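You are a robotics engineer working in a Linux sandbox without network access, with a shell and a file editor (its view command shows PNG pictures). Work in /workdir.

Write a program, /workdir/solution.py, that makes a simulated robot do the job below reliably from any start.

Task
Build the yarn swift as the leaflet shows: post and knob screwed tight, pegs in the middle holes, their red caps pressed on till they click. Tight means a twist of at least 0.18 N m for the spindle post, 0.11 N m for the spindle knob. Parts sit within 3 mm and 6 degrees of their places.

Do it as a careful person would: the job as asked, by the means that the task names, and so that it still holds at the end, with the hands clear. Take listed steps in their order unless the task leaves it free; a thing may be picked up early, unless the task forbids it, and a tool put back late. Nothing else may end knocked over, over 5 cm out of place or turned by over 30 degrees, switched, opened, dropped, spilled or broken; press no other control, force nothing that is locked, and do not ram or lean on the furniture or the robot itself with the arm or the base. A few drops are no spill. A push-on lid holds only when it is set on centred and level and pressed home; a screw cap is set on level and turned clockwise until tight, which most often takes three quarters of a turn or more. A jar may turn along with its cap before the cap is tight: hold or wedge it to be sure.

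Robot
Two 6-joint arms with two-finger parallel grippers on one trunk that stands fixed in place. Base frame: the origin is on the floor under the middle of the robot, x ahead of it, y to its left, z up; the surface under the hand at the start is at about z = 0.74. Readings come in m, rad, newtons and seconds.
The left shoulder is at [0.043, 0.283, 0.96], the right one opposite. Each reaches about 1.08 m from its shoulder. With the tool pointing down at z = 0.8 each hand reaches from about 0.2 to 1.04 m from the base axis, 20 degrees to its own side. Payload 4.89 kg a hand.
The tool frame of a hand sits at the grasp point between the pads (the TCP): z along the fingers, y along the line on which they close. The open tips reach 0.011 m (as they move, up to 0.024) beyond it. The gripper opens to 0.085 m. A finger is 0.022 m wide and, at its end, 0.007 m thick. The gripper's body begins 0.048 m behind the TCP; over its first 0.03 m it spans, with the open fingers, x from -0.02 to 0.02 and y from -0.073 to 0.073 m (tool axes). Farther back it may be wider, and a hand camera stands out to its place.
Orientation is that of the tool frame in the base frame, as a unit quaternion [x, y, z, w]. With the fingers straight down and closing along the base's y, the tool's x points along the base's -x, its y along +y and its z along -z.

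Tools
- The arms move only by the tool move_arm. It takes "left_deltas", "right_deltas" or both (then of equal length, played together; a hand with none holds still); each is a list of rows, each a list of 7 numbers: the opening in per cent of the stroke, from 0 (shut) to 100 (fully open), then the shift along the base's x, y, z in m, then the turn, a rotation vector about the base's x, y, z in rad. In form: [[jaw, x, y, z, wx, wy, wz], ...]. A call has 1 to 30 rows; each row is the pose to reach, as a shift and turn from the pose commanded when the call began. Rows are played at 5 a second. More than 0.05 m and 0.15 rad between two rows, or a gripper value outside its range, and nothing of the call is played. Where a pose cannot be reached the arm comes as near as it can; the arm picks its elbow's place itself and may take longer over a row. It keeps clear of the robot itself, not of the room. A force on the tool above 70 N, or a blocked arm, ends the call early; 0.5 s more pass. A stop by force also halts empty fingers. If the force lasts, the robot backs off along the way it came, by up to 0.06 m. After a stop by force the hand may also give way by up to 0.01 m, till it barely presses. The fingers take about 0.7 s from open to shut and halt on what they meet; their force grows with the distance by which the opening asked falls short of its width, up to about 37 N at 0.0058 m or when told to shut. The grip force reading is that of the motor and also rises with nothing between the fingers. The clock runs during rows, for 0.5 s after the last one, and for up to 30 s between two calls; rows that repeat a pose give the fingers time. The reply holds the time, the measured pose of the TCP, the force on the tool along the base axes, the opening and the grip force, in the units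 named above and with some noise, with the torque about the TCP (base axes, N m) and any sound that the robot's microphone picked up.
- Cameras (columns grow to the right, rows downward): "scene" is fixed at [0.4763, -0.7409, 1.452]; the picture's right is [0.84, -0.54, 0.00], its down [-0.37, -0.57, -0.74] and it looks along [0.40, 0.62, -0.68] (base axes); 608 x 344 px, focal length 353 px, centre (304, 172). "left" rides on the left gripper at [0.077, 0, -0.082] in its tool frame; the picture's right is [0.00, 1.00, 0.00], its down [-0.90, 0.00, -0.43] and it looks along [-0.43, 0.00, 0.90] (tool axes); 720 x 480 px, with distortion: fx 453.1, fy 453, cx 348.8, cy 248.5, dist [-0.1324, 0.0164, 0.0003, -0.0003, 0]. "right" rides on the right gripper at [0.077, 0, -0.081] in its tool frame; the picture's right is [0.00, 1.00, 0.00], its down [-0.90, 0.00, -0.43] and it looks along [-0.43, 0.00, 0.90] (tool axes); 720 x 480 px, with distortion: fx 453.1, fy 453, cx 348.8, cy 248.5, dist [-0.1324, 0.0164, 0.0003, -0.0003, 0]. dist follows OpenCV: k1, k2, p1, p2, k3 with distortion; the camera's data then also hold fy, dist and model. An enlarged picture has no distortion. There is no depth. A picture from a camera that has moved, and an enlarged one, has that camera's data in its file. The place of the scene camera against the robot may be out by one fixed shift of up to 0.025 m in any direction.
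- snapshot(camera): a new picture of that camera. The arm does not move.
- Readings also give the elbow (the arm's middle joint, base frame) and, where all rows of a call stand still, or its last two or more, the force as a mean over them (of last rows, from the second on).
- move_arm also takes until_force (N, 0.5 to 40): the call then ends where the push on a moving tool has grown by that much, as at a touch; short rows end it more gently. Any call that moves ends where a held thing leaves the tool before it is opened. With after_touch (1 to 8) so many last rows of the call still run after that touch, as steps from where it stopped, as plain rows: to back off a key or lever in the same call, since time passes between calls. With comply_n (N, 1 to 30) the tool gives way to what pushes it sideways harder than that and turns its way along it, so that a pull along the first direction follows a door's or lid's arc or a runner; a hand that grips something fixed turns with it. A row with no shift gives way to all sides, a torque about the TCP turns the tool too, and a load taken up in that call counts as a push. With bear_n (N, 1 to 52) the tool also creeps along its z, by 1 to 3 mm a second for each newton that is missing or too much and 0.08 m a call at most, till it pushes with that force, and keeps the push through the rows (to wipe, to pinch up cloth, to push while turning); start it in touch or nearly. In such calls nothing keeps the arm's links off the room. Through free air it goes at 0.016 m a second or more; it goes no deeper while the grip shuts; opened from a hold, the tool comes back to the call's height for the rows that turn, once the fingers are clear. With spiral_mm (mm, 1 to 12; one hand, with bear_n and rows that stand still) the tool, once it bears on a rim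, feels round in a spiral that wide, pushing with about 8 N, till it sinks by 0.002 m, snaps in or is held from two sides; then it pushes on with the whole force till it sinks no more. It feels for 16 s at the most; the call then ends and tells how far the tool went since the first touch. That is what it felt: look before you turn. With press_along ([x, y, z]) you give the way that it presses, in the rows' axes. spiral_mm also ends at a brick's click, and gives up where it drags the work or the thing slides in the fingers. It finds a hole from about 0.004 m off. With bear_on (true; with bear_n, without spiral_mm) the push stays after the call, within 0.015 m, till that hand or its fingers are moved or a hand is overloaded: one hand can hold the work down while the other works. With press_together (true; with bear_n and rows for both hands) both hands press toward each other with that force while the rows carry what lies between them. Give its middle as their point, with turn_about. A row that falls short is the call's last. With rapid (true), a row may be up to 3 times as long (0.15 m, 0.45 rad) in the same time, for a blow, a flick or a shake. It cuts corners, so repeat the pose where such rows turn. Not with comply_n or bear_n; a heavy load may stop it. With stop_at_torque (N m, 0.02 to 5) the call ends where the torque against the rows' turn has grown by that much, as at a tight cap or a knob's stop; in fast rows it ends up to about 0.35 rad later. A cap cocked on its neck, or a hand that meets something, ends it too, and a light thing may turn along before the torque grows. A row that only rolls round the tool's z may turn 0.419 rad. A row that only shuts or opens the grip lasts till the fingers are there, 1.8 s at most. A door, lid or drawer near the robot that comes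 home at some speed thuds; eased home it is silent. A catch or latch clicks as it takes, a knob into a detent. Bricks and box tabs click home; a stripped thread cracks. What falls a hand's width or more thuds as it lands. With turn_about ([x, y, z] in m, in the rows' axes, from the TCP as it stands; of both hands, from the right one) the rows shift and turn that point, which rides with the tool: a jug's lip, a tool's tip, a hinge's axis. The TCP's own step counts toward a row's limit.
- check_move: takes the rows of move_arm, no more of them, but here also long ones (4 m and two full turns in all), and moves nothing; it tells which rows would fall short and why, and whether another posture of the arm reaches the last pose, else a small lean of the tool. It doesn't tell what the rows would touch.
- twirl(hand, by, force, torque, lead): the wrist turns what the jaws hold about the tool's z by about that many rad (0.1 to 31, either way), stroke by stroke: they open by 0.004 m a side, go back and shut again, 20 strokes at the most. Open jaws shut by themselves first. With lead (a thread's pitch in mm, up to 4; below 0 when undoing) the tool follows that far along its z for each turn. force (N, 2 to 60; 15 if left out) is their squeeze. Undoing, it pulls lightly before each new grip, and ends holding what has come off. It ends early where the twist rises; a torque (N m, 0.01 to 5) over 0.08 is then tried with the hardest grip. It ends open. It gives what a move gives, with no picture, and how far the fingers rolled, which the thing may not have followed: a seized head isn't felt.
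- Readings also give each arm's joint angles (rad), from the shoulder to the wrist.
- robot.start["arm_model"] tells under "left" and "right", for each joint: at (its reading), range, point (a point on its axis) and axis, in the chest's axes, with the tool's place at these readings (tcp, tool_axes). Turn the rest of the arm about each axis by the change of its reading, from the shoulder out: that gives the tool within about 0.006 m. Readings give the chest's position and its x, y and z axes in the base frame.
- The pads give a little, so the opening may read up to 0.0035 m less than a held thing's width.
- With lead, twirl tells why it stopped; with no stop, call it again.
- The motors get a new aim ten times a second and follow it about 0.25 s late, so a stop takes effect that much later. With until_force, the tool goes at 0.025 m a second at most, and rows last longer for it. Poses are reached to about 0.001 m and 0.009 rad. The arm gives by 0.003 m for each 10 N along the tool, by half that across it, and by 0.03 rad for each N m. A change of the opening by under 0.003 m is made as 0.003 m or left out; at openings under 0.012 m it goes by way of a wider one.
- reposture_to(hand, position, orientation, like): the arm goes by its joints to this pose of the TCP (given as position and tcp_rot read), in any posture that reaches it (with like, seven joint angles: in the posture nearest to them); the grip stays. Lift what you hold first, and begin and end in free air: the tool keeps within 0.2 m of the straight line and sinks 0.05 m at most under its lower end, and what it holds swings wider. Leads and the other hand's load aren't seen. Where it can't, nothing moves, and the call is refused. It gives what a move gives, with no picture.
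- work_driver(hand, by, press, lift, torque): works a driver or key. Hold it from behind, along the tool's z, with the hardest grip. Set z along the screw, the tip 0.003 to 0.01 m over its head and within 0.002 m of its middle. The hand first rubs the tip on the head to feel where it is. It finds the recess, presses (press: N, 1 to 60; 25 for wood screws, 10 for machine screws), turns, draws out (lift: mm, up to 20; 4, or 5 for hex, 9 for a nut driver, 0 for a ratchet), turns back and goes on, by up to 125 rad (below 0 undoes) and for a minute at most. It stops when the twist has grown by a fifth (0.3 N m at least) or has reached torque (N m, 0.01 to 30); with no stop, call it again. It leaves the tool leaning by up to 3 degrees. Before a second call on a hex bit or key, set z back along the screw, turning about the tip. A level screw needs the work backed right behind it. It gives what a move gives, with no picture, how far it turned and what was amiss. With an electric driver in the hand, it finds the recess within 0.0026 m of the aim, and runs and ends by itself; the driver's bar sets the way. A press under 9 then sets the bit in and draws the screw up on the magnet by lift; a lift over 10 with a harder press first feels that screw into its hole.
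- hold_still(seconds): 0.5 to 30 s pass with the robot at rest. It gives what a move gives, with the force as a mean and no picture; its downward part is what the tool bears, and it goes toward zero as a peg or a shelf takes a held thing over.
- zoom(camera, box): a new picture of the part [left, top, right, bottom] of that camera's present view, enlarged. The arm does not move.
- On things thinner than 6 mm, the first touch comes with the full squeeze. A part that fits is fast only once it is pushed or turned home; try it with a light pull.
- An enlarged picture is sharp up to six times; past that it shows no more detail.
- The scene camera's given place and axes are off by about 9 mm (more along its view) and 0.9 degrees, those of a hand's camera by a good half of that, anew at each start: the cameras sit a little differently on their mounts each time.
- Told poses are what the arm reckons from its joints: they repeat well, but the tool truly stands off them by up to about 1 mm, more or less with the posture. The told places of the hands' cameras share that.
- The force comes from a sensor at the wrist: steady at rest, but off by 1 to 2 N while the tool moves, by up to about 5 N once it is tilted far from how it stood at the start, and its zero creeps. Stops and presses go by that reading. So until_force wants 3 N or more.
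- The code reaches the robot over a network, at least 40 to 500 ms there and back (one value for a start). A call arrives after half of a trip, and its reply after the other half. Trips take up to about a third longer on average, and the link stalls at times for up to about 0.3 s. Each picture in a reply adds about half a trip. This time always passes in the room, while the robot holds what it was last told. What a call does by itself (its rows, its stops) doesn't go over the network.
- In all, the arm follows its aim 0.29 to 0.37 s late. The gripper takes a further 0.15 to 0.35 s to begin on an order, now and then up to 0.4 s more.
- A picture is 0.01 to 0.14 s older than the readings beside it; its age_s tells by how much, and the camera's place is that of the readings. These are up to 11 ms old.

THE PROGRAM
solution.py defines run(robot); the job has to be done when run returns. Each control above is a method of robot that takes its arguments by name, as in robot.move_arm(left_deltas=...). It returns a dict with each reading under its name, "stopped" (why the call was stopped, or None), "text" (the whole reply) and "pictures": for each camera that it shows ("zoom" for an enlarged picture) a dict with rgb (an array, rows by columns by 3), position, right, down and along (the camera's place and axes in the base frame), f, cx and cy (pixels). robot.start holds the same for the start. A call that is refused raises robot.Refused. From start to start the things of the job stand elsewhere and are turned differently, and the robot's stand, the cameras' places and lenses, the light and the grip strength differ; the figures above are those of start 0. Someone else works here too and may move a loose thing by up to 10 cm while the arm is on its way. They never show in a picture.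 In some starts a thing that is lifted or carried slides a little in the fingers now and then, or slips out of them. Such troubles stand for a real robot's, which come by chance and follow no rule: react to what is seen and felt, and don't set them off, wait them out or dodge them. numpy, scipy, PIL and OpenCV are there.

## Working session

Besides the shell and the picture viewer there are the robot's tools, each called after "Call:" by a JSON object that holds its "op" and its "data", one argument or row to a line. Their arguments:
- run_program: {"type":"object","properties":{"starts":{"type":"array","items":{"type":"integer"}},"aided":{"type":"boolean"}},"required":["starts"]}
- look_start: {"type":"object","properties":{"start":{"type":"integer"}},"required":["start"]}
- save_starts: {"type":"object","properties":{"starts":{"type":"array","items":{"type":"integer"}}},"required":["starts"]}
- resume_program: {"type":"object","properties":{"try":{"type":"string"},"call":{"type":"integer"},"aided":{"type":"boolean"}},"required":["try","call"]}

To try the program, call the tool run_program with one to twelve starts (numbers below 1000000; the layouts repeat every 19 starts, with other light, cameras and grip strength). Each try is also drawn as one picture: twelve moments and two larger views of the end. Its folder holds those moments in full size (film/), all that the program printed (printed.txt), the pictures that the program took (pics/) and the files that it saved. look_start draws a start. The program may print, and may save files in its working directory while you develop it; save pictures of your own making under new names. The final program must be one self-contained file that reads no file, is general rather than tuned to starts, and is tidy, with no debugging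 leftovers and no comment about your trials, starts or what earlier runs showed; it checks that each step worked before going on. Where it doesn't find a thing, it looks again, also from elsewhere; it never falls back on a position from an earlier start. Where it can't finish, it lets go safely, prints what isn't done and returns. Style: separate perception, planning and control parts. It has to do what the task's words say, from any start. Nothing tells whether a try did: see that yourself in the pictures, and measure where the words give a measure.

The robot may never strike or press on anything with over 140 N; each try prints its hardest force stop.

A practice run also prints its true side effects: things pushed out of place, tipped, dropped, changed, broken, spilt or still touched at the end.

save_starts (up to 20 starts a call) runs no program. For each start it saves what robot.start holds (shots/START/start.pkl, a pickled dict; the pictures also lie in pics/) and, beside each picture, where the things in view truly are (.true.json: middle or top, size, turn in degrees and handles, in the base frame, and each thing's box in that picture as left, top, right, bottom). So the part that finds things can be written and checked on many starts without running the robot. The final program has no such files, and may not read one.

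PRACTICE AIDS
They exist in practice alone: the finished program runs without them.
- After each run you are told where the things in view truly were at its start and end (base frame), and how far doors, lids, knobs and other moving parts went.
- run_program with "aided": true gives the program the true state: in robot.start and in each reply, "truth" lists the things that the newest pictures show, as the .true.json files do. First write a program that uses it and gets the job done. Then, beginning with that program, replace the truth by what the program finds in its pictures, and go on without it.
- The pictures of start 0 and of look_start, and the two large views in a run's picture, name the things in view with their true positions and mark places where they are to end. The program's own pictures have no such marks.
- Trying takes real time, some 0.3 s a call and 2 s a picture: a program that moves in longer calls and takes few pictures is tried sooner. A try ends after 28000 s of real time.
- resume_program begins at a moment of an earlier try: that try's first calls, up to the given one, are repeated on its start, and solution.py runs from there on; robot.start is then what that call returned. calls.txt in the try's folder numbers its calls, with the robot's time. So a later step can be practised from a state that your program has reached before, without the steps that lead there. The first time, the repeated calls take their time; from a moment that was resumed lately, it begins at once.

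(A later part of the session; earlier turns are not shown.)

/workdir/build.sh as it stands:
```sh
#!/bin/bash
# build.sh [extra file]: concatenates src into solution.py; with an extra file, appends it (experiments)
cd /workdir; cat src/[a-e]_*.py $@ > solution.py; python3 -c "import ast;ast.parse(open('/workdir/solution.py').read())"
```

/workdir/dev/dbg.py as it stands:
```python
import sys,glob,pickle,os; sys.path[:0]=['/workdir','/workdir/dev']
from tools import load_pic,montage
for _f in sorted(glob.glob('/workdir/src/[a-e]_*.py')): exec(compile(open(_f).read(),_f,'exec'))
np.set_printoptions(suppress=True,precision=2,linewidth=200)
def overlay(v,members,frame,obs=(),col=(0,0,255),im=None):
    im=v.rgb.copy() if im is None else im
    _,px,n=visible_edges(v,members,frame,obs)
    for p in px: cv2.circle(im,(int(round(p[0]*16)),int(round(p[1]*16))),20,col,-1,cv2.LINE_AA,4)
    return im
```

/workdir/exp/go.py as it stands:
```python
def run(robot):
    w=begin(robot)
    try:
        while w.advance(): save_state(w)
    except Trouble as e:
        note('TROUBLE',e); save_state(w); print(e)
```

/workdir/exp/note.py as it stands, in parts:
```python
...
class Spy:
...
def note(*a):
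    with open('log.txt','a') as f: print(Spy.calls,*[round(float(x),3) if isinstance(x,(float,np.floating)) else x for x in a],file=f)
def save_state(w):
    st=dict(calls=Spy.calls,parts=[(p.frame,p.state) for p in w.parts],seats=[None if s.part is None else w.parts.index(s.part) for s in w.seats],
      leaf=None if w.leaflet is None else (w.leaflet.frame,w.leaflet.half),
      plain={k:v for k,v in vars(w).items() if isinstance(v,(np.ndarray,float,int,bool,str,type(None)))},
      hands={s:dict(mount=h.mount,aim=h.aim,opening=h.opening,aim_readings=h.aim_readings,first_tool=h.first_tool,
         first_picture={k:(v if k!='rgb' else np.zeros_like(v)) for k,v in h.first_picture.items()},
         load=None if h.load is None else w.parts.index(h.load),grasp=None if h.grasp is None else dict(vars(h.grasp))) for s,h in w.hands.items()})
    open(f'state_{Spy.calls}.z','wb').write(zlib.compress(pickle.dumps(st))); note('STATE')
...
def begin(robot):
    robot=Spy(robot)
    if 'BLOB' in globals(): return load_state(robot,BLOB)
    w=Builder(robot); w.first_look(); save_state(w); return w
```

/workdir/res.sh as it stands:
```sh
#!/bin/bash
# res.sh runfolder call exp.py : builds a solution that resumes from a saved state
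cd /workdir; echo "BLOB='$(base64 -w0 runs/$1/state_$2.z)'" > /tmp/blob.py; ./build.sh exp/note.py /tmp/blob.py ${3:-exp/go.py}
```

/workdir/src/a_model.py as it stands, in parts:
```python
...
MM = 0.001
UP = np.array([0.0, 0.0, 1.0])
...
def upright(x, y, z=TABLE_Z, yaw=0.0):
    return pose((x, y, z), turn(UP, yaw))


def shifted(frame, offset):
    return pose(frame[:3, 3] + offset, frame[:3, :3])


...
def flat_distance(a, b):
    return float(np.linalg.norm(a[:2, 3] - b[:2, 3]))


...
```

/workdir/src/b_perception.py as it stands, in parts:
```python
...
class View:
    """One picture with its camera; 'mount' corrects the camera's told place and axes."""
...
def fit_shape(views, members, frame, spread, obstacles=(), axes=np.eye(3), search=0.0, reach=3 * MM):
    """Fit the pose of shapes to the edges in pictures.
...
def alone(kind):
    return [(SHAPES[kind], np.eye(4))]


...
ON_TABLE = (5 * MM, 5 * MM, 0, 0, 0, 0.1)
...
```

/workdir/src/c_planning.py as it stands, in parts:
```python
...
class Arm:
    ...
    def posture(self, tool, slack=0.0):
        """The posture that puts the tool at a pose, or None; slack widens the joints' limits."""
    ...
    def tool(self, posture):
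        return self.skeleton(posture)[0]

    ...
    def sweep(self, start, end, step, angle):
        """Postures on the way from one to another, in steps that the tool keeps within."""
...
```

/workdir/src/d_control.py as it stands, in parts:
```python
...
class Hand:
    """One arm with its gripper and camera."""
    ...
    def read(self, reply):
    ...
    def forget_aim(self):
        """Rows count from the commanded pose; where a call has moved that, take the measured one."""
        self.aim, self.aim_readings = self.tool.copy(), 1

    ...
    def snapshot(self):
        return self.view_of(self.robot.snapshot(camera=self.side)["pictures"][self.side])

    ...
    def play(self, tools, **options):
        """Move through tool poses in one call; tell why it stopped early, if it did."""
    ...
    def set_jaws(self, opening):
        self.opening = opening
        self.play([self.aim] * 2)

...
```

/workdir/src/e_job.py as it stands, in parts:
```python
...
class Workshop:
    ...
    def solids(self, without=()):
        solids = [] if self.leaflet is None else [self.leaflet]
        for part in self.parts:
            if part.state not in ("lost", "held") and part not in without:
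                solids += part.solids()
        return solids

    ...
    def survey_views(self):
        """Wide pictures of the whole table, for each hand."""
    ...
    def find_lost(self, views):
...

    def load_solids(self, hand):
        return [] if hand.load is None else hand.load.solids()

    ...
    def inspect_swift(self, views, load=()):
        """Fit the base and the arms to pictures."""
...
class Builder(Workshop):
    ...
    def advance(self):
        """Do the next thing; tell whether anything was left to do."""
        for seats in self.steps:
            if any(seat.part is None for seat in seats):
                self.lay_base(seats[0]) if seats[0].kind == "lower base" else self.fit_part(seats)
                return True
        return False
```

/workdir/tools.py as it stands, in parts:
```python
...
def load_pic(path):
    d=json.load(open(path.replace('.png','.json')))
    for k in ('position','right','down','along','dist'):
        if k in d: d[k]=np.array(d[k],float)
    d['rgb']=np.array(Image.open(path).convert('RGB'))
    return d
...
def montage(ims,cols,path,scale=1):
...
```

View /workdir/runs/015_start0/film.png

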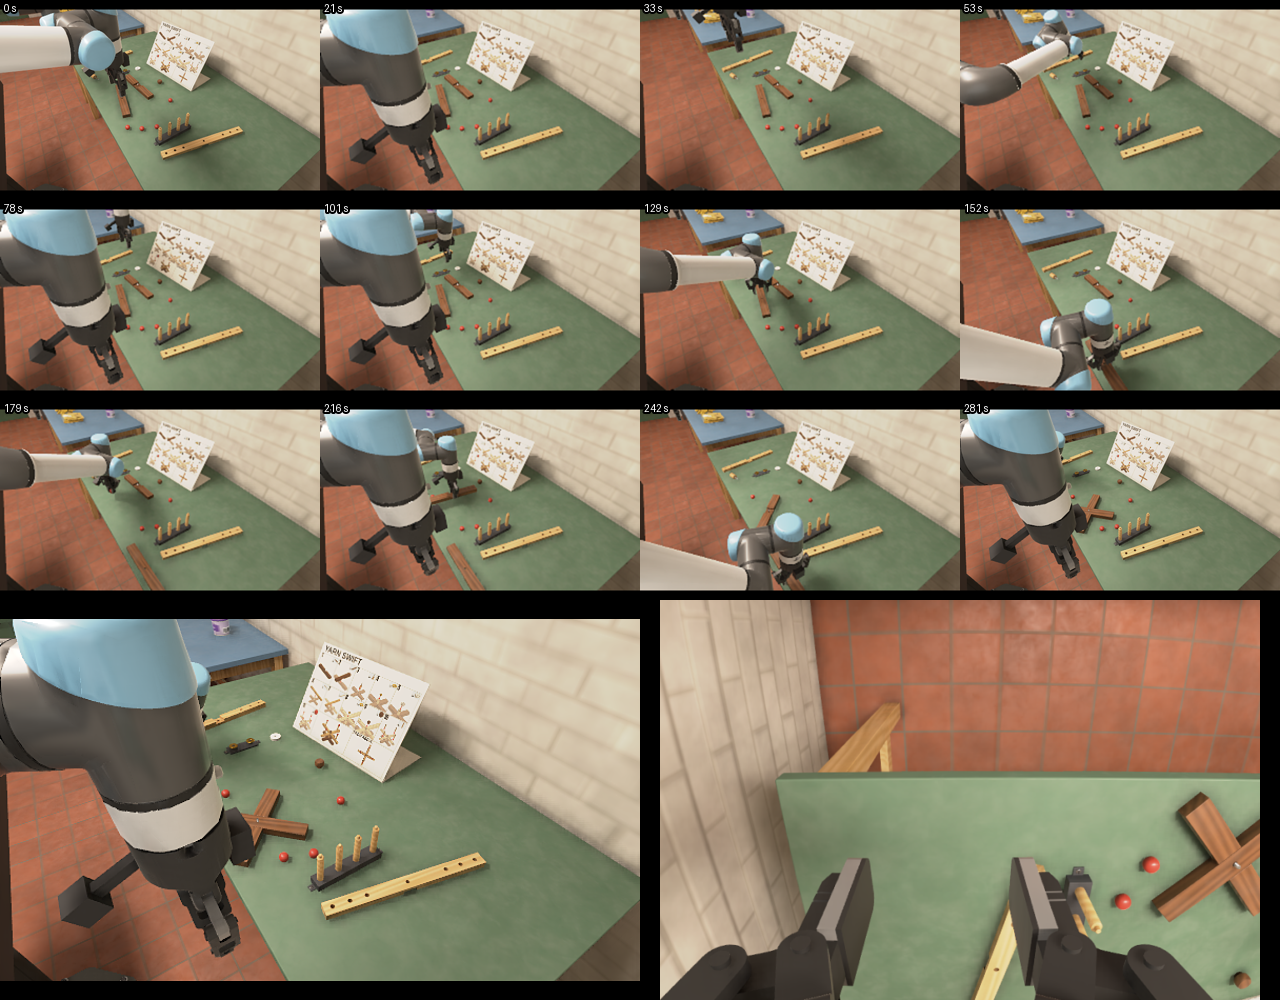

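```bash
cd /workdir && ls runs/015_start0/pics/*.png | tail -22 | tr '\n' ' '; ls runs/015_start0/film; python3 -c "
from tools import *
import glob
f=sorted(glob.glob('runs/015_start0/pics/*.png'))
montage([x for x in f if x.split('/')[-1][:3] in ('074','079','081','115','116','121','122','130')],4,'/tmp/a.png',0.6)"
```

```text
runs/015_start0/pics/079_zoom.png runs/015_start0/pics/080_right.png runs/015_start0/pics/086_zoom.png runs/015_start0/pics/087_right.png runs/015_start0/pics/094_zoom.png runs/015_start0/pics/100_zoom.png runs/015_start0/pics/102_zoom.png runs/015_start0/pics/113_zoom.png runs/015_start0/pics/114_left.png runs/015_start0/pics/120_zoom.png runs/015_start0/pics/121_left.png runs/015_start0/pics/125_zoom.png runs/015_start0/pics/126_left.png runs/015_start0/pics/135_zoom.png runs/015_start0/pics/136_right.png runs/015_start0/pics/142_zoom.png runs/015_start0/pics/143_right.png runs/015_start0/pics/147_zoom.png runs/015_start0/pics/148_right.png runs/015_start0/pics/149_right.png runs/015_start0/pics/150_zoom.png runs/015_start0/pics/159_zoom.png 00_0s.png
01_21s.png
02_33s.png
03_53s.png
04_78s.png
05_101s.png
06_129s.png
07_152s.png
08_179s.png
09_216s.png
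10_242s.png
11_281s.png
```

View /tmp/a.png

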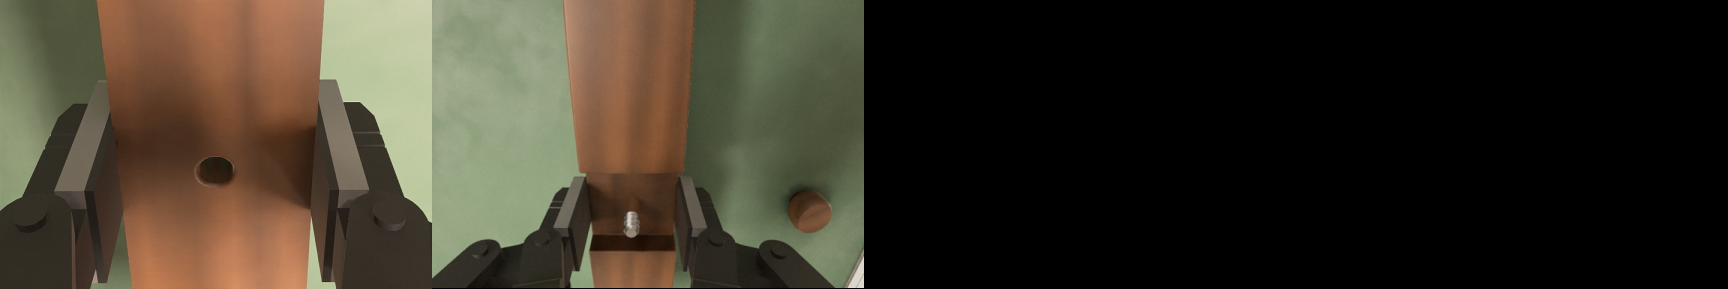

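```bash
cd /workdir && cat > dev/last.py <<'E'
import sys,glob; sys.path[:0]=['/workdir']
from tools import *
f=sorted(glob.glob(f'/workdir/runs/{sys.argv[1]}/pics/*.png')); a=int(sys.argv[2]); b=int(sys.argv[3]) if len(sys.argv)>3 else 0
f=f[len(f)-a:len(f)-b]; print([x.split('/')[-1] for x in f])
montage(f,min(4,len(f)),'/tmp/a.png',float(sys.argv[4]) if len(sys.argv)>4 else 0.5)
E
python3 dev/last.py 015_start0 4
```

```text
['148_right.png', '149_right.png', '150_zoom.png', '159_zoom.png']
```

View /tmp/a.png

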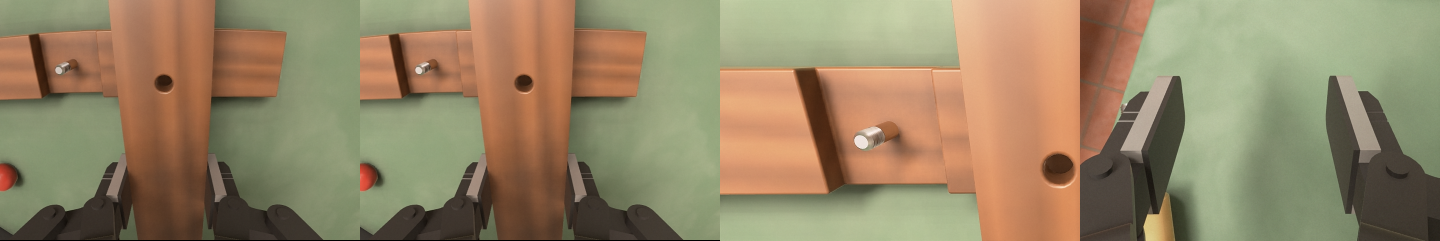

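```bash
cd /workdir && cat > /tmp/t.py <<'E'
import sys; sys.path[:0]=['/workdir/dev']
from dbg import *
import zlib
st=pickle.loads(zlib.decompress(open('runs/015_start0/state_127.z','rb').read()))
fr=st['parts'][4][0]; print(fr)
ims=[]
for f in sorted(glob.glob('runs/015_start0/pics/*left.png'))[1:2]+sorted(glob.glob('runs/015_start0/pics/*.png'))[-1:]:
    v=View(load_pic(f),st['hands']['left']['mount']); ims.append(overlay(v,alone('post'),fr))
ims+=[f'runs/015_start0/film/{n}.png' for n in ('02_33s','06_129s','08_179s','10_242s')]
montage(ims,3,'/tmp/a.png',0.8)
E
python3 /tmp/t.py
```

```text
[[ 0.    0.96  0.27  0.65]
 [-0.    0.27 -0.96  0.33]
 [-1.    0.    0.    0.75]
 [ 0.    0.    0.    1.  ]]
```

View /tmp/a.png

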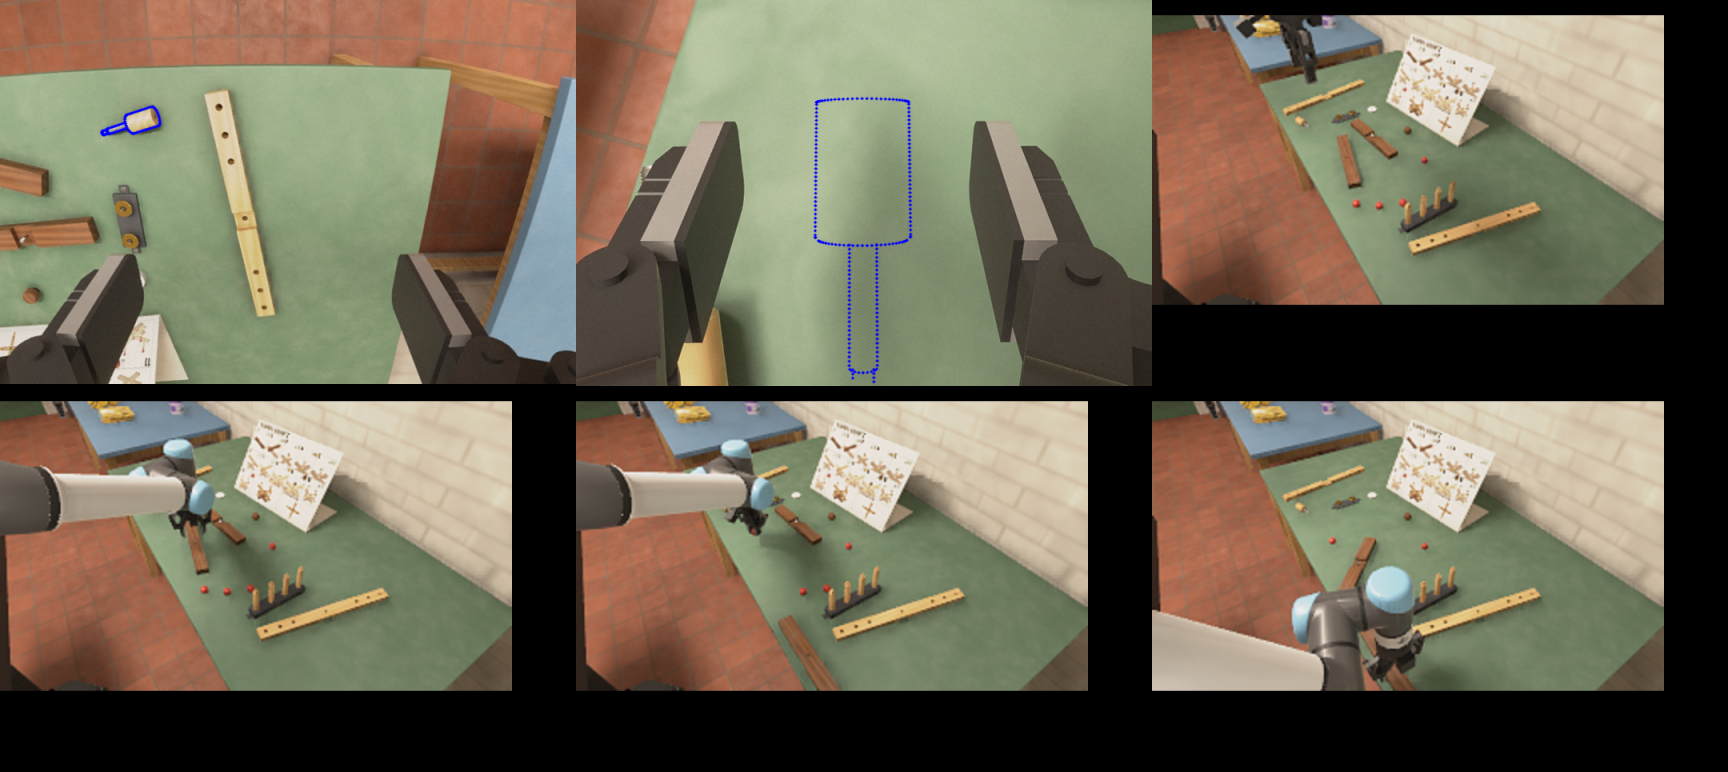

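```bash
cd /workdir && cat > exp/e8.py <<'E'
def run(robot):
    w=begin(robot)
    def follow(self, stops):
        postures = [p for a, b in zip(stops, stops[1:]) for p in self.arm.sweep(a, b, .036,.125)]
        for i in range(0,len(postures),2):
            self.play([self.arm.tool(p) for p in postures[i:i+2]])
            if self.side=='left': self.snapshot(); note(self.tool[:3,3],self.force)
    Hand.follow=follow
    try: w.advance()
    except Trouble as e: print(e)
E
./res.sh 015_start0 127 exp/e8.py
```

```text
(no output)
```

Call:
{"op": "resume_program", "data": {
  "try": "015_start0",
  "call": 127,
  "aided": true
}}

```text
start 0: the program ran to its end; ended at 294 s after 21 calls; force stops 0; side effects: none; picture: runs/016_start0/film.png
truly, at the start (base frame, m): 
truly, at the end (base frame, m): 
the post is not where it was
```

```bash
cd /workdir && cat runs/016_start0/log.txt | tail -12; python3 dev/last.py 016_start0 8
```

```text
127 pick post left 0.0 0.366 [0.65 0.33 0.75] [-0.17  0.76  1.58 -0.28  0.54  1.05]
137 [0.54 0.5  1.06] [-0.6 -0.2  0.1]
139 [0.58 0.47 1.02] [-0.9  0.2 -0.3]
141 [0.61 0.43 0.97] [-1.3  1.2  0. ]
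143 [0.64 0.39 0.91] [-1.2  1.  -0.5]
145 [0.66 0.33 0.85] [-1.9  2.  -0.7]
147 [0.66 0.31 0.82] [-2.1  1.5 -0.1]
148 inspect post [-5.5  0.5  0. ] 0.0 202
['179_zoom.png']
```

View /tmp/a.png

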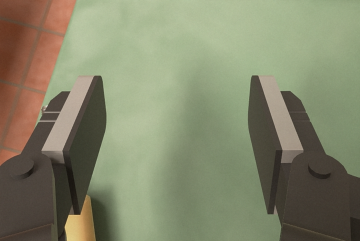

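```bash
cd /workdir && ls runs/016_start0/pics/*.png | tail -9 | tr '\n' ' '; python3 -c "
from tools import *
import glob
f=sorted(glob.glob('runs/016_start0/pics/*.png'))[-7:]
montage(f,4,'/tmp/a.png',0.6)"
```

```text
runs/016_start0/pics/168_left.png runs/016_start0/pics/170_left.png runs/016_start0/pics/172_left.png runs/016_start0/pics/174_left.png runs/016_start0/pics/176_left.png runs/016_start0/pics/178_left.png runs/016_start0/pics/179_zoom.png 
```

View /tmp/a.png

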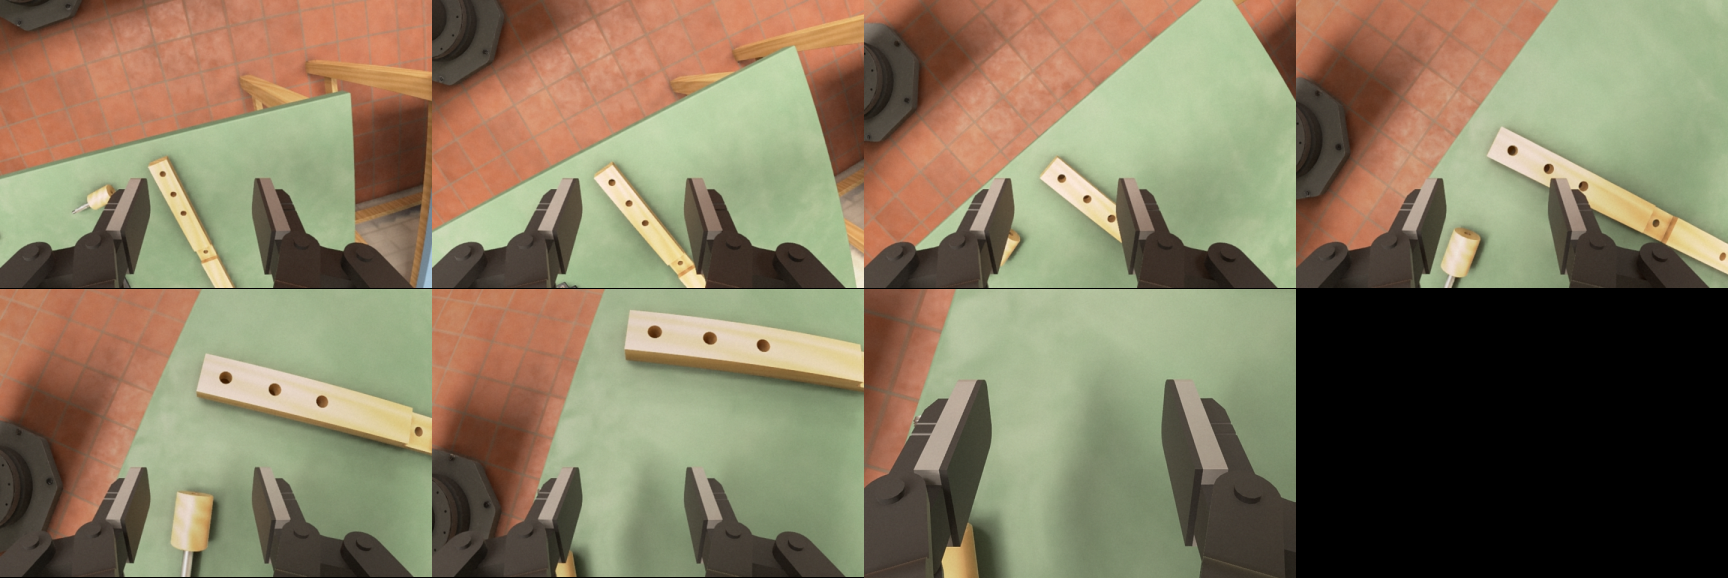

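```bash
cd /workdir && python3 - <<'E'
s=open('src/e_job.py').read()
s=s.replace('''    def load_solids(self, hand):''','''    def survey(self):
        """Look over the whole table again and bring up to date what is known of it."""
        views = [view for views in self.survey_views().values() for view in views]
        self.inspect_swift(views)
        for part in self.parts:
            if part.state == "loose":
                fit = fit_shape(views, alone(part.kind), part.frame, ON_TABLE, self.solids([part]))
                note("  check", part.kind, (fit.frame - part.frame)[:3, 3] * 1000, fit.support, fit.count)
                if fit.support < 0.4 and fit.count > 20:
                    part.state = "lost"
                elif flat_distance(fit.frame, part.frame) > 2 * MM:
                    part.frame = fit.frame
        self.find_lost(views)
        note("survey", [(p.kind, p.state) for p in self.parts if p.state == "lost"])

    def load_solids(self, hand):''')
open('src/e_job.py','w').write(s)
E
cat > exp/go.py <<'E'
def run(robot):
    w=begin(robot); n=0
    while True:
        try:
            if not w.advance(): break
            save_state(w)
        except Trouble as e:
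            note('TROUBLE',e); save_state(w); print(e); n+=1
            if n>1 or any(h.load for h in w.hands.values()): break
            w.survey(); save_state(w)
E
./res.sh 015_start0 127
```

```text
(no output)
```

Call:
{"op": "resume_program", "data": {
  "try": "015_start0",
  "call": 127,
  "aided": true
}}

```text
start 0: the program ran to its end; ended at 380 s after 50 calls; force stops 0; side effects: sw column is still touched; picture: runs/017_start0/film.png
truly, at the start (base frame, m): 
truly, at the end (base frame, m): 
the post is not where it was
the post did not go home
```

```bash
cd /workdir && cat runs/017_start0/log.txt | grep -v check; grep check runs/017_start0/log.txt | awk '{printf "%s %s %s; ", $3,$(NF-1),$NF}'; python3 dev/last.py 017_start0 8
```

```text
127 pick post left 0.0 0.366 [0.65 0.33 0.75] [-0.17  0.76  1.58 -0.28  0.54  1.05]
130 inspect post [-5.5  0.   0. ] 0.0 204
130 TROUBLE the post is not where it was
130 STATE
147 swift False [ 0.81 -1.11  0.  ] 0.004 0.744 1046
147 survey []
147 STATE
147 pick post left 0.0 0.603 [0.63 0.22 0.75] [ 0.16  0.6   2.14  0.18 -0.58  1.24]
150 inspect post [ 0.33 -0.75  0.  ] 0.905 222
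152  down None [-0.42 -0.26  0.29]
153  closed 28.1 [ 2.2 -2.2  3.6]
155 in hand post [ 0.04 -0.8  -0.54] [5.51 4.91 7.93] 0.907 172
158 in hand post [ 0.69 -0.66 -1.34] [4.05 5.9  5.82] 0.93 172
159  above [-0.12  0.    5.79]
160  lowered True [ 0.41 -0.35 -1.2 ] [-1.9  2.6  0.2] [-0.25 -0.23  0.1 ]
162 STATE
162 pick post left 0.0 0.014 [0.66 0.24 0.74] [-0.08  0.61  1.77  0.    0.   -0.08]
164 inspect post [ 0.55 -0.7   0.  ] 0.898 235
166  down None [ 0.55  0.05 -0.24]
167  closed 27.7 [0.  0.2 0.1]
169 in hand post [-0.49 -0.62  0.85] [ 5.1   9.27 -0.03] 0.872 133
172 in hand post [-0.38 -0.78  0.15] [-0.35  4.35  0.  ] 0.911 135
173 swift False [-0.67 -0.46  0.  ] -0.0 0.877 358
174 seat post [-0.29  0.49  0.  ] 0.923 26
176  above [ 0.34  0.07 13.4 ]
177  lowered True [ 0.31 -0.13  5.9 ] [-0.3  0.1  0.9] [ 0.03 -0.06 -0.01]
177 TROUBLE the post did not go home
177 STATE
lower 0.745 931; upper 0.9 957; spacer 0.869 282; knob 0.814 258; washer 0.785 247; washer 0.786 290; peg 0.859 383; cap 0.779 172; peg 0.835 375; cap 0.78 186; peg 0.866 283; cap 0.804 194; peg 0.895 286; cap 0.859 64; ['184_zoom.png', '189_zoom.png', '193_zoom.png', '199_zoom.png', '205_zoom.png', '208_zoom.png', '209_left.png', '210_zoom.png']
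```

View /tmp/a.png

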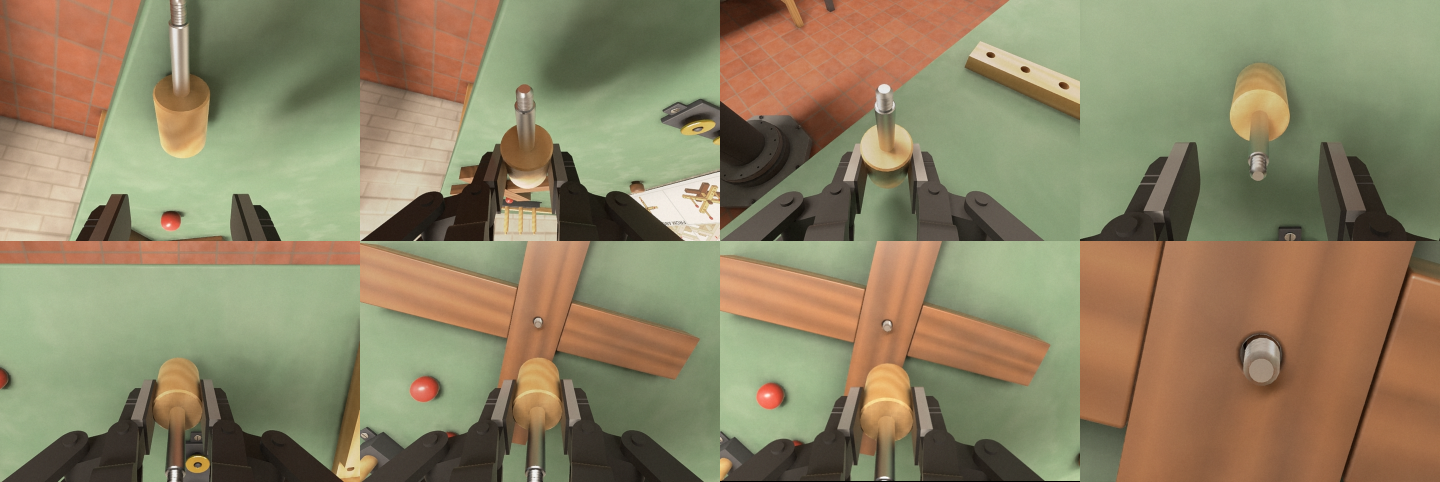

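```bash
cd /workdir && cat > exp/e9.py <<'E'
def run(robot):
    w=begin(robot); h=w.hands['left']; z0=h.tool[2,3]; part=h.load; h.load=None
    for i in range(5):
        r=h.read(w.robot.twirl(hand='left',by=15,force=15,torque=0.3,lead=1.0))
        note(r['stopped'],'|',r['text'][:600].split('time_s')[0],(h.tool[2,3]-z0)*1000,h.arm.posture(h.tool),h.width,h.force,h.torque,Spy.t)
        if i==0: note(list(r),r['text'])
        h.forget_aim(); w.inspect_swift([h.snapshot()],part.solids())
        if 'twist' in r['text'] and 'no stop' not in r['text'] and (h.tool[2,3]-z0)<-0.004: break
E
./res.sh 017_start0 177 exp/e9.py
```

```text
(no output)
```

Call:
{"op": "resume_program", "data": {
  "try": "017_start0",
  "call": 177,
  "aided": true
}}

```text
start 0: the program ran to its end; ended at 698 s after 10 calls; force stops 0; side effects: none; picture: runs/018_start0/film.png
truly, at the start (base frame, m): 
truly, at the end (base frame, m):
```

```bash
cd /workdir && cat runs/018_start0/log.txt | cut -c1-900; python3 dev/last.py 018_start0 4
```

```text
178 None |  -0.7 [-0.51  1.01  0.91 -0.01 -0.    2.45] 0.041 [-0.4 -0.1  0.1] [-0.02 -0.05 -0.01] 433.2
178 ['stopped', 'text', 'time_s', 'left_position', 'left_tcp_rot', 'left_contact_force', 'left_mean force', 'left_wrist_torque', 'left_width', 'left_grip_force', 'left_joint angles', 'left_elbow', 'right_position', 'right_tcp_rot', 'right_contact_force', 'right_mean force', 'right_wrist_torque', 'right_width', 'right_grip_force', 'right_joint angles', 'right_elbow', 'chest position', 'chest axes', 'fingers rolled', 'strokes', 'truth', 'pictures'] time_s: 433.2
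left_position: [0.7151, -0.1002, 0.8106]
left_tcp_rot: [0.996, 0.092, -0.004, 0.0]
left_contact_force: [-0.4, -0.1, 0.1]
left_mean force: [-0.39, -0.18, -0.14]
left_wrist_torque: [-0.02, -0.05, -0.01]
left_width: 0.041
left_grip_force: 0.0
left_joint angles: [0.51, 1.005, 0.0, 0.916, 1.915, 1.567, -2.447]
left_elbow: [0.37, 0.2389, 1.1879]
right_position: [0.5004, -0.5198, 1.0996]
right_tcp_rot: [0.001, 1.0, 0.0, -0.001]
right_contact_force: [-0.8, 0.2, 0.0]
right_mean force: [-0.62, 0.43, -0.11]
right_wrist_torque: [-0.02, -0.13, 0.0]
right_width: 0.0853
right_grip_force: 0.1
right_joint angles: [-0.524, -0.138, 0.0, 1.81, 1.669, 1.571, -0.522]
right_elbow: [0.0131, -0.3849, 1.381]
chest position: [0.0, 0.0, 0.9598]
chest axes: [[1.0, 0.0, 0.0], [0.0, 1.0, 0.0], [0.0, 0.0, 1.0]]
fingers rolled: 14.992
strokes: 6
179 swift False [0.13 0.85 0.  ] -0.041 0.847 261
180 None |  -2.3 [-0.51  1.01  0.9  -0.01 -0.    1.74] 0.041 [ 0.2  0.1 -0.6] [-0.03  0.03  0.01] 496.3
181 swift False [0.27 0.21 0.  ] -0.037 0.781 251
182 None |  -2.8 [-0.51  1.02  0.9  -0.01  0.01  1.03] 0.042 [ 0.1  0.1 -0.7] [-0.03  0.02 -0.02] 559.2
183 swift False [0.63 0.2  0.  ] 0.079 0.57 200
184 None |  -1.9 [-0.51  1.02  0.89 -0.01  0.01  1.01] 0.042 [ 0.   0.2 -0.6] [-0.04  0.01  0.01] 623.1
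185 swift False [-0.69  0.45  0.  ] 0.125 0.158 202
186 None |  -1.0 [-0.52  1.03  0.87 -0.01  0.02  0.56] 0.042 [-0.4  0.2 -0.6] [-0.06 -0.06 -0.01] 697.0
187 swift False [0.23 0.3  0.  ] -0.003 0.043 305
['220_left.png', '223_left.png', '226_left.png', '229_left.png']
```

View /tmp/a.png

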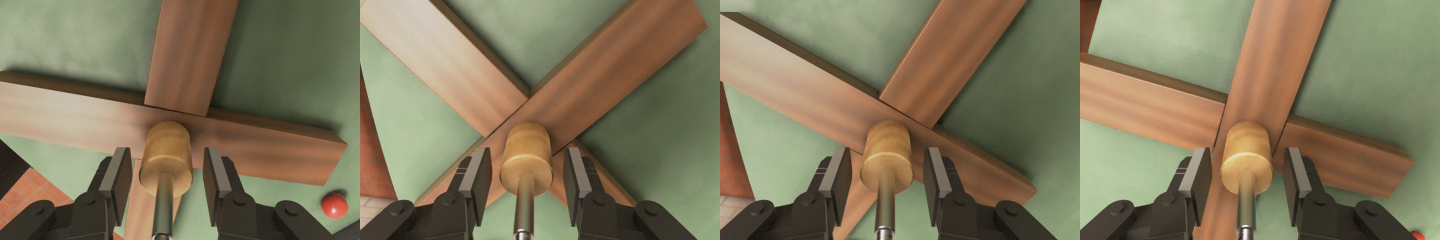

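```bash
cd /workdir && cat > exp/e10.py <<'E'
def rolls(h,angle,step):
    n=min(int(abs(angle)/step)+1,29)
    return [h.aim@upright(0,0,0,a) for a in np.linspace(0,angle,n+1)[1:]]
def run(robot):
    w=begin(robot); h=w.hands['left']; z0=h.tool[2,3]; part=h.load; h.load=None; total=0
    for i in range(9):
        a=h.posture[5]
        st=h.play(rolls(h,2.8-a,0.2),bear_n=10,stop_at_torque=0.1); total+=h.posture[5]-a
        note(st,total,(h.tool[:3,3]-[.715,-.1,z0])*1000,h.posture,h.width*1000,h.force,h.torque,Spy.t)
        if st: break
        h.set_jaws(0.038); h.play(rolls(h,-2.8-h.posture[5],0.4)+[h.aim@upright(0,0,0,-2.8-h.posture[5])]); w.inspect_swift([h.snapshot()],part.solids()); h.set_jaws(0.02)
    h.set_jaws(0.038); h.play(rolls(h,-h.posture[5],0.4)); h.set_jaws(0.02); save_state(w)
    a=h.posture[5]
    for i in range(25):
        st=h.play([h.aim@upright(0,0,0,0.05)]*3,bear_n=20)
        note(st,h.posture[5]-a,(h.tool[2,3]-z0)*1000,h.force,h.torque)
    w.inspect_swift([h.snapshot()],part.solids())
E
./res.sh 017_start0 177 exp/e10.py
```

```text
(no output)
```

Call:
{"op": "resume_program", "data": {
  "try": "017_start0",
  "call": 177,
  "aided": true
}}

```text
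start 0: the program ran to its end; ended at 566 s after 74 calls; force stops 0; side effects: sw column is still touched; picture: runs/019_start0/film.png
truly, at the start (base frame, m): 
truly, at the end (base frame, m):
```

```bash
cd /workdir; cat runs/019_start0/log.txt | cut -c1-330
```

```text
178 None 2.783 [-1.5 -1.5 -0.4] [-0.51  1.    0.92 -0.   -0.    2.8 ] 27.7 [-6.1  2.7  9.3] [0.03 0.14 0.02] 383.5
181 swift False [-0.72  0.34  0.  ] -0.0 0.844 270
183 None 8.388 [ 0.6 -2.4 -6.2] [-0.51  1.01  0.92  0.   -0.    2.8 ] 28.1 [-0.1 -0.6 10.8] [0.06 0.1  0.02] 400.4
186 swift False [ 0.82 -0.48  0.  ] 0.005 0.85 254
188 None 13.992 [ 0.5 -2.5 -8.7] [-0.51  1.02  0.92  0.   -0.    2.8 ] 27.4 [-3.4  1.5 10.8] [0.1  0.08 0.03] 416.1
191 swift False [ 0.03 -0.12  0.  ] -0.0 0.82 256
193 None 19.595 [ 1.  -2.6 -8.7] [-0.51  1.01  0.92  0.01 -0.    2.8 ] 27.7 [ 0.4 -0.6  9. ] [ 0.19 -0.11  0.02] 433.2
196 swift False [-0.07 -0.16  0.  ] -0.0 0.88 250
198 None 25.202 [ 1.1 -2.5 -8.8] [-0.51  1.02  0.92  0.   -0.    2.8 ] 27.7 [-1.3 -0.8  9.9] [ 0.31 -0.29  0.03] 449.4
201 swift False [-0.05 -0.09  0.  ] 0.0 0.819 259
203 None 30.794 [ 1.1 -2.6 -8.7] [-0.51  1.01  0.92  0.01  0.    2.79] 27.7 [ 0.9 -1.  10.2] [0.07 0.17 0.02] 466.9
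206 swift False [ 0.09 -0.08  0.  ] -0.0 0.821 257
208 None 36.381 [ 1.2 -2.8 -8.7] [-0.51  1.02  0.92  0.01  0.    2.8 ] 27.7 [ 0.9  1.8 10.5] [-0.06 -0.05  0.03] 483.0
211 swift False [0.2  0.01 0.  ] -0.0 0.829 258
213 None 41.972 [ 0.9 -2.7 -8.8] [-0.51  1.02  0.92  0.   -0.    2.79] 28.1 [ 0.5 -0.8  9.4] [0.09 0.2  0.03] 498.8
216 swift False [0.12 0.12 0.  ] 0.0 0.848 256
218 None 47.562 [ 1.2 -2.6 -8.8] [-0.51  1.02  0.92  0.   -0.    2.8 ] 28.1 [ 0.5 -0.9 10.3] [0.24 0.06 0.03] 514.0
221 swift False [-0.17 -0.09  0.  ] -0.0 0.84 257
225 STATE
226 None 0.044 -8.5 [-2.   1.9 19.5] [-0.03  0.05  0.02]
227 None 0.094 -8.5 [-4.9  3.7 20.5] [-0.05 -0.01  0.03]
228 None 0.143 -8.5 [-1.8  1.9 20.1] [-0.06  0.05  0.02]
229 None 0.199 -8.5 [-1.8  1.7 20. ] [-0.07  0.06  0.02]
230 None 0.245 -8.5 [-0.7  4.2 20.3] [-0.53  0.37  0.03]
231 None 0.3 -8.6 [-2.3  1.3 20.6] [-0.15  0.38 -0.03]
232 None 0.348 -8.6 [-2.5  0.8 19.6] [-0.03  0.06 -0.03]
233 None 0.396 -8.6 [ 0.5  5.1 20.9] [-0.79  0.66  0.  ]
234 None 0.448 -8.6 [-3.2 -0.1 20.4] [-0.07  0.32  0.  ]
235 None 0.496 -8.6 [-2.1  0.8 19.5] [ 0.    0.1  -0.02]
236 None 0.549 -8.6 [ 0.9  1.8 19.2] [ 0.11  0.15 -0.02]
237 None 0.595 -8.6 [ 1.7  2.3 18.6] [-0.34  0.83  0.01]
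238 None 0.643 -8.6 [ 2.8  2.7 17.5] [-0.3   0.62  0.03]
239 None 0.701 -8.7 [ 2.5  2.4 17.6] [-0.01  0.25  0.01]
240 None 0.749 -8.7 [-2.9  0.5 21.5] [-0.05  0.32 -0.03]
241 None 0.799 -8.7 [-3.4 -0.2 21.7] [ 0.05  0.28 -0.03]
242 None 0.849 -8.7 [-1.3 -0.7 19.8] [-0.19  0.68  0.04]
243 None 0.898 -8.7 [ 3.1  2.1 17.7] [-0.08  0.43  0.02]
244 None 0.949 -8.7 [ 1.  -0.4 18.1] [-0.23  0.58  0.01]
245 None 0.995 -8.8 [-2.   0.8 21.2] [-0.36  0.71 -0.04]
246 None 1.045 -8.7 [ 0.4 -0.8 18.8] [-0.19  0.68  0.03]
247 None 1.099 -8.8 [-3.3 -1.  21.3] [-0.1   0.39  0.  ]
248 None 1.147 -8.8 [-0.4 -0.8 19.2] [-0.08  0.39  0.02]
249 None 1.194 -8.8 [-1.5 -1.  20.1] [-0.04  0.38  0.01]
250 None 1.251 -8.8 [-0.4  2.  18.5] [0.   0.28 0.01]
251 swift False [ 0.33 -1.63  0.  ] -0.0 0.966 232
```

```bash
cd /workdir && python3 dev/last.py 019_start0 10 2
```

```text
['219_left.png', '225_left.png', '231_left.png', '236_left.png', '242_left.png', '247_left.png', '253_left.png', '259_left.png']
```

View /tmp/a.png

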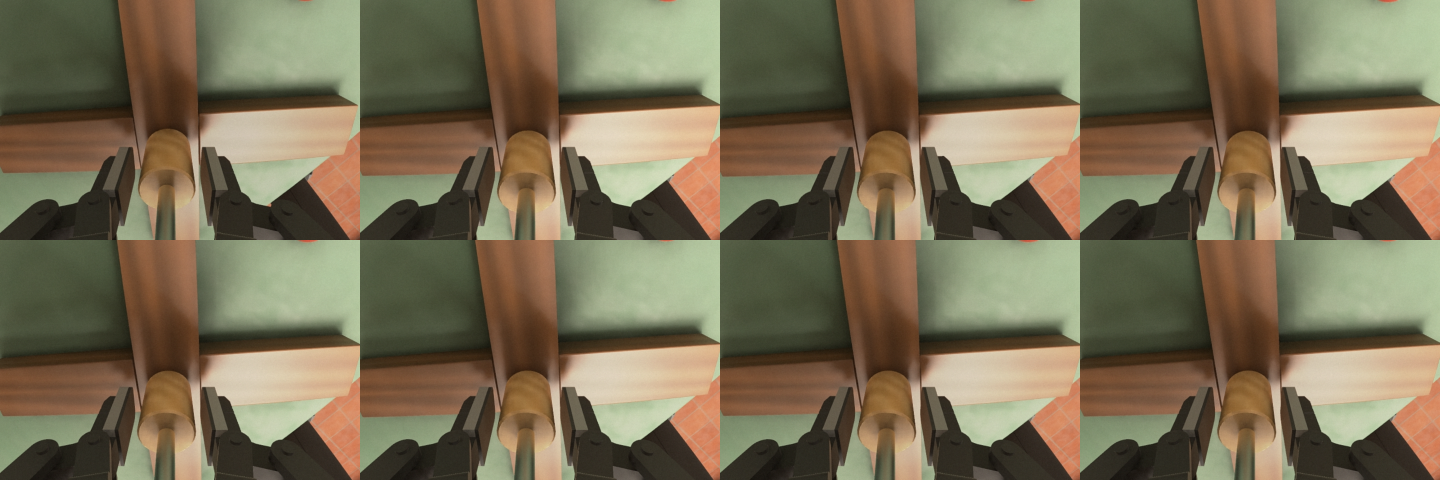

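```bash
cd /workdir && cat > exp/e10.py <<'E'
def rolls(h,angle,step):
    n=min(int(abs(angle)/step)+1,29)
    return [h.aim@upright(0,0,0,a) for a in np.linspace(0,angle,n+1)[1:]]
def extra(r): return {k:v for k,v in r.items() if not k.startswith(('left_','right_','chest','text','truth','pictures','time'))}
def run(robot):
    w=begin(robot); h=w.hands['left']; T0=h.tool.copy(); z0=h.tool[2,3]; part=h.load; h.load=None; total=0
    def tell(s): note(s,(h.tool-T0)[:3,3]*1000,h.posture[5],h.width*1000,h.force,h.torque,extra(h.reply))
    def back(to):
        z=h.tool[2,3]
        h.set_jaws(0.038); tell(' opened'); h.forget_aim(); h.aim=shifted(h.aim,0*UP)
        goal=h.aim@upright(0,0,0,to-h.posture[5]); d=np.array([*(T0-h.aim)[:2,3],z-h.aim[2,3]])
        R=[shifted(t,d) for t in rolls(h,to-h.posture[5],0.4)]
        h.play([shifted(h.aim,d)]+R+R[-1:]); tell(' back'); h.set_jaws(0.02); tell(' shut')
    for i in range(9):
        a=h.posture[5]
        st=h.play(rolls(h,2.8-a,0.2),bear_n=6,stop_at_torque=0.1); total+=h.posture[5]-a
        tell(f'stroke {total:.1f}')
        if i==0: note(h.reply['text'].split('chest axes')[1])
        if st: break
        back(-2.8)
    back(0.0); save_state(w)
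    a=h.posture[5]
    for i in range(25):
        st=h.play([h.aim@upright(0,0,0,0.05)]*3,bear_n=15)
        note(st,h.posture[5]-a,(h.tool[2,3]-z0)*1000,h.force,h.torque,extra(h.reply))
    w.inspect_swift([h.snapshot()],part.solids())
E
./res.sh 017_start0 177 exp/e10.py
```

```text
(no output)
```

Call:
{"op": "resume_program", "data": {
  "try": "017_start0",
  "call": 177,
  "aided": true
}}

```text
start 0: the program ran to its end; ended at 560 s after 65 calls; force stops 0; side effects: sw column is still touched; picture: runs/020_start0/film.png
truly, at the start (base frame, m): 
truly, at the end (base frame, m):
```

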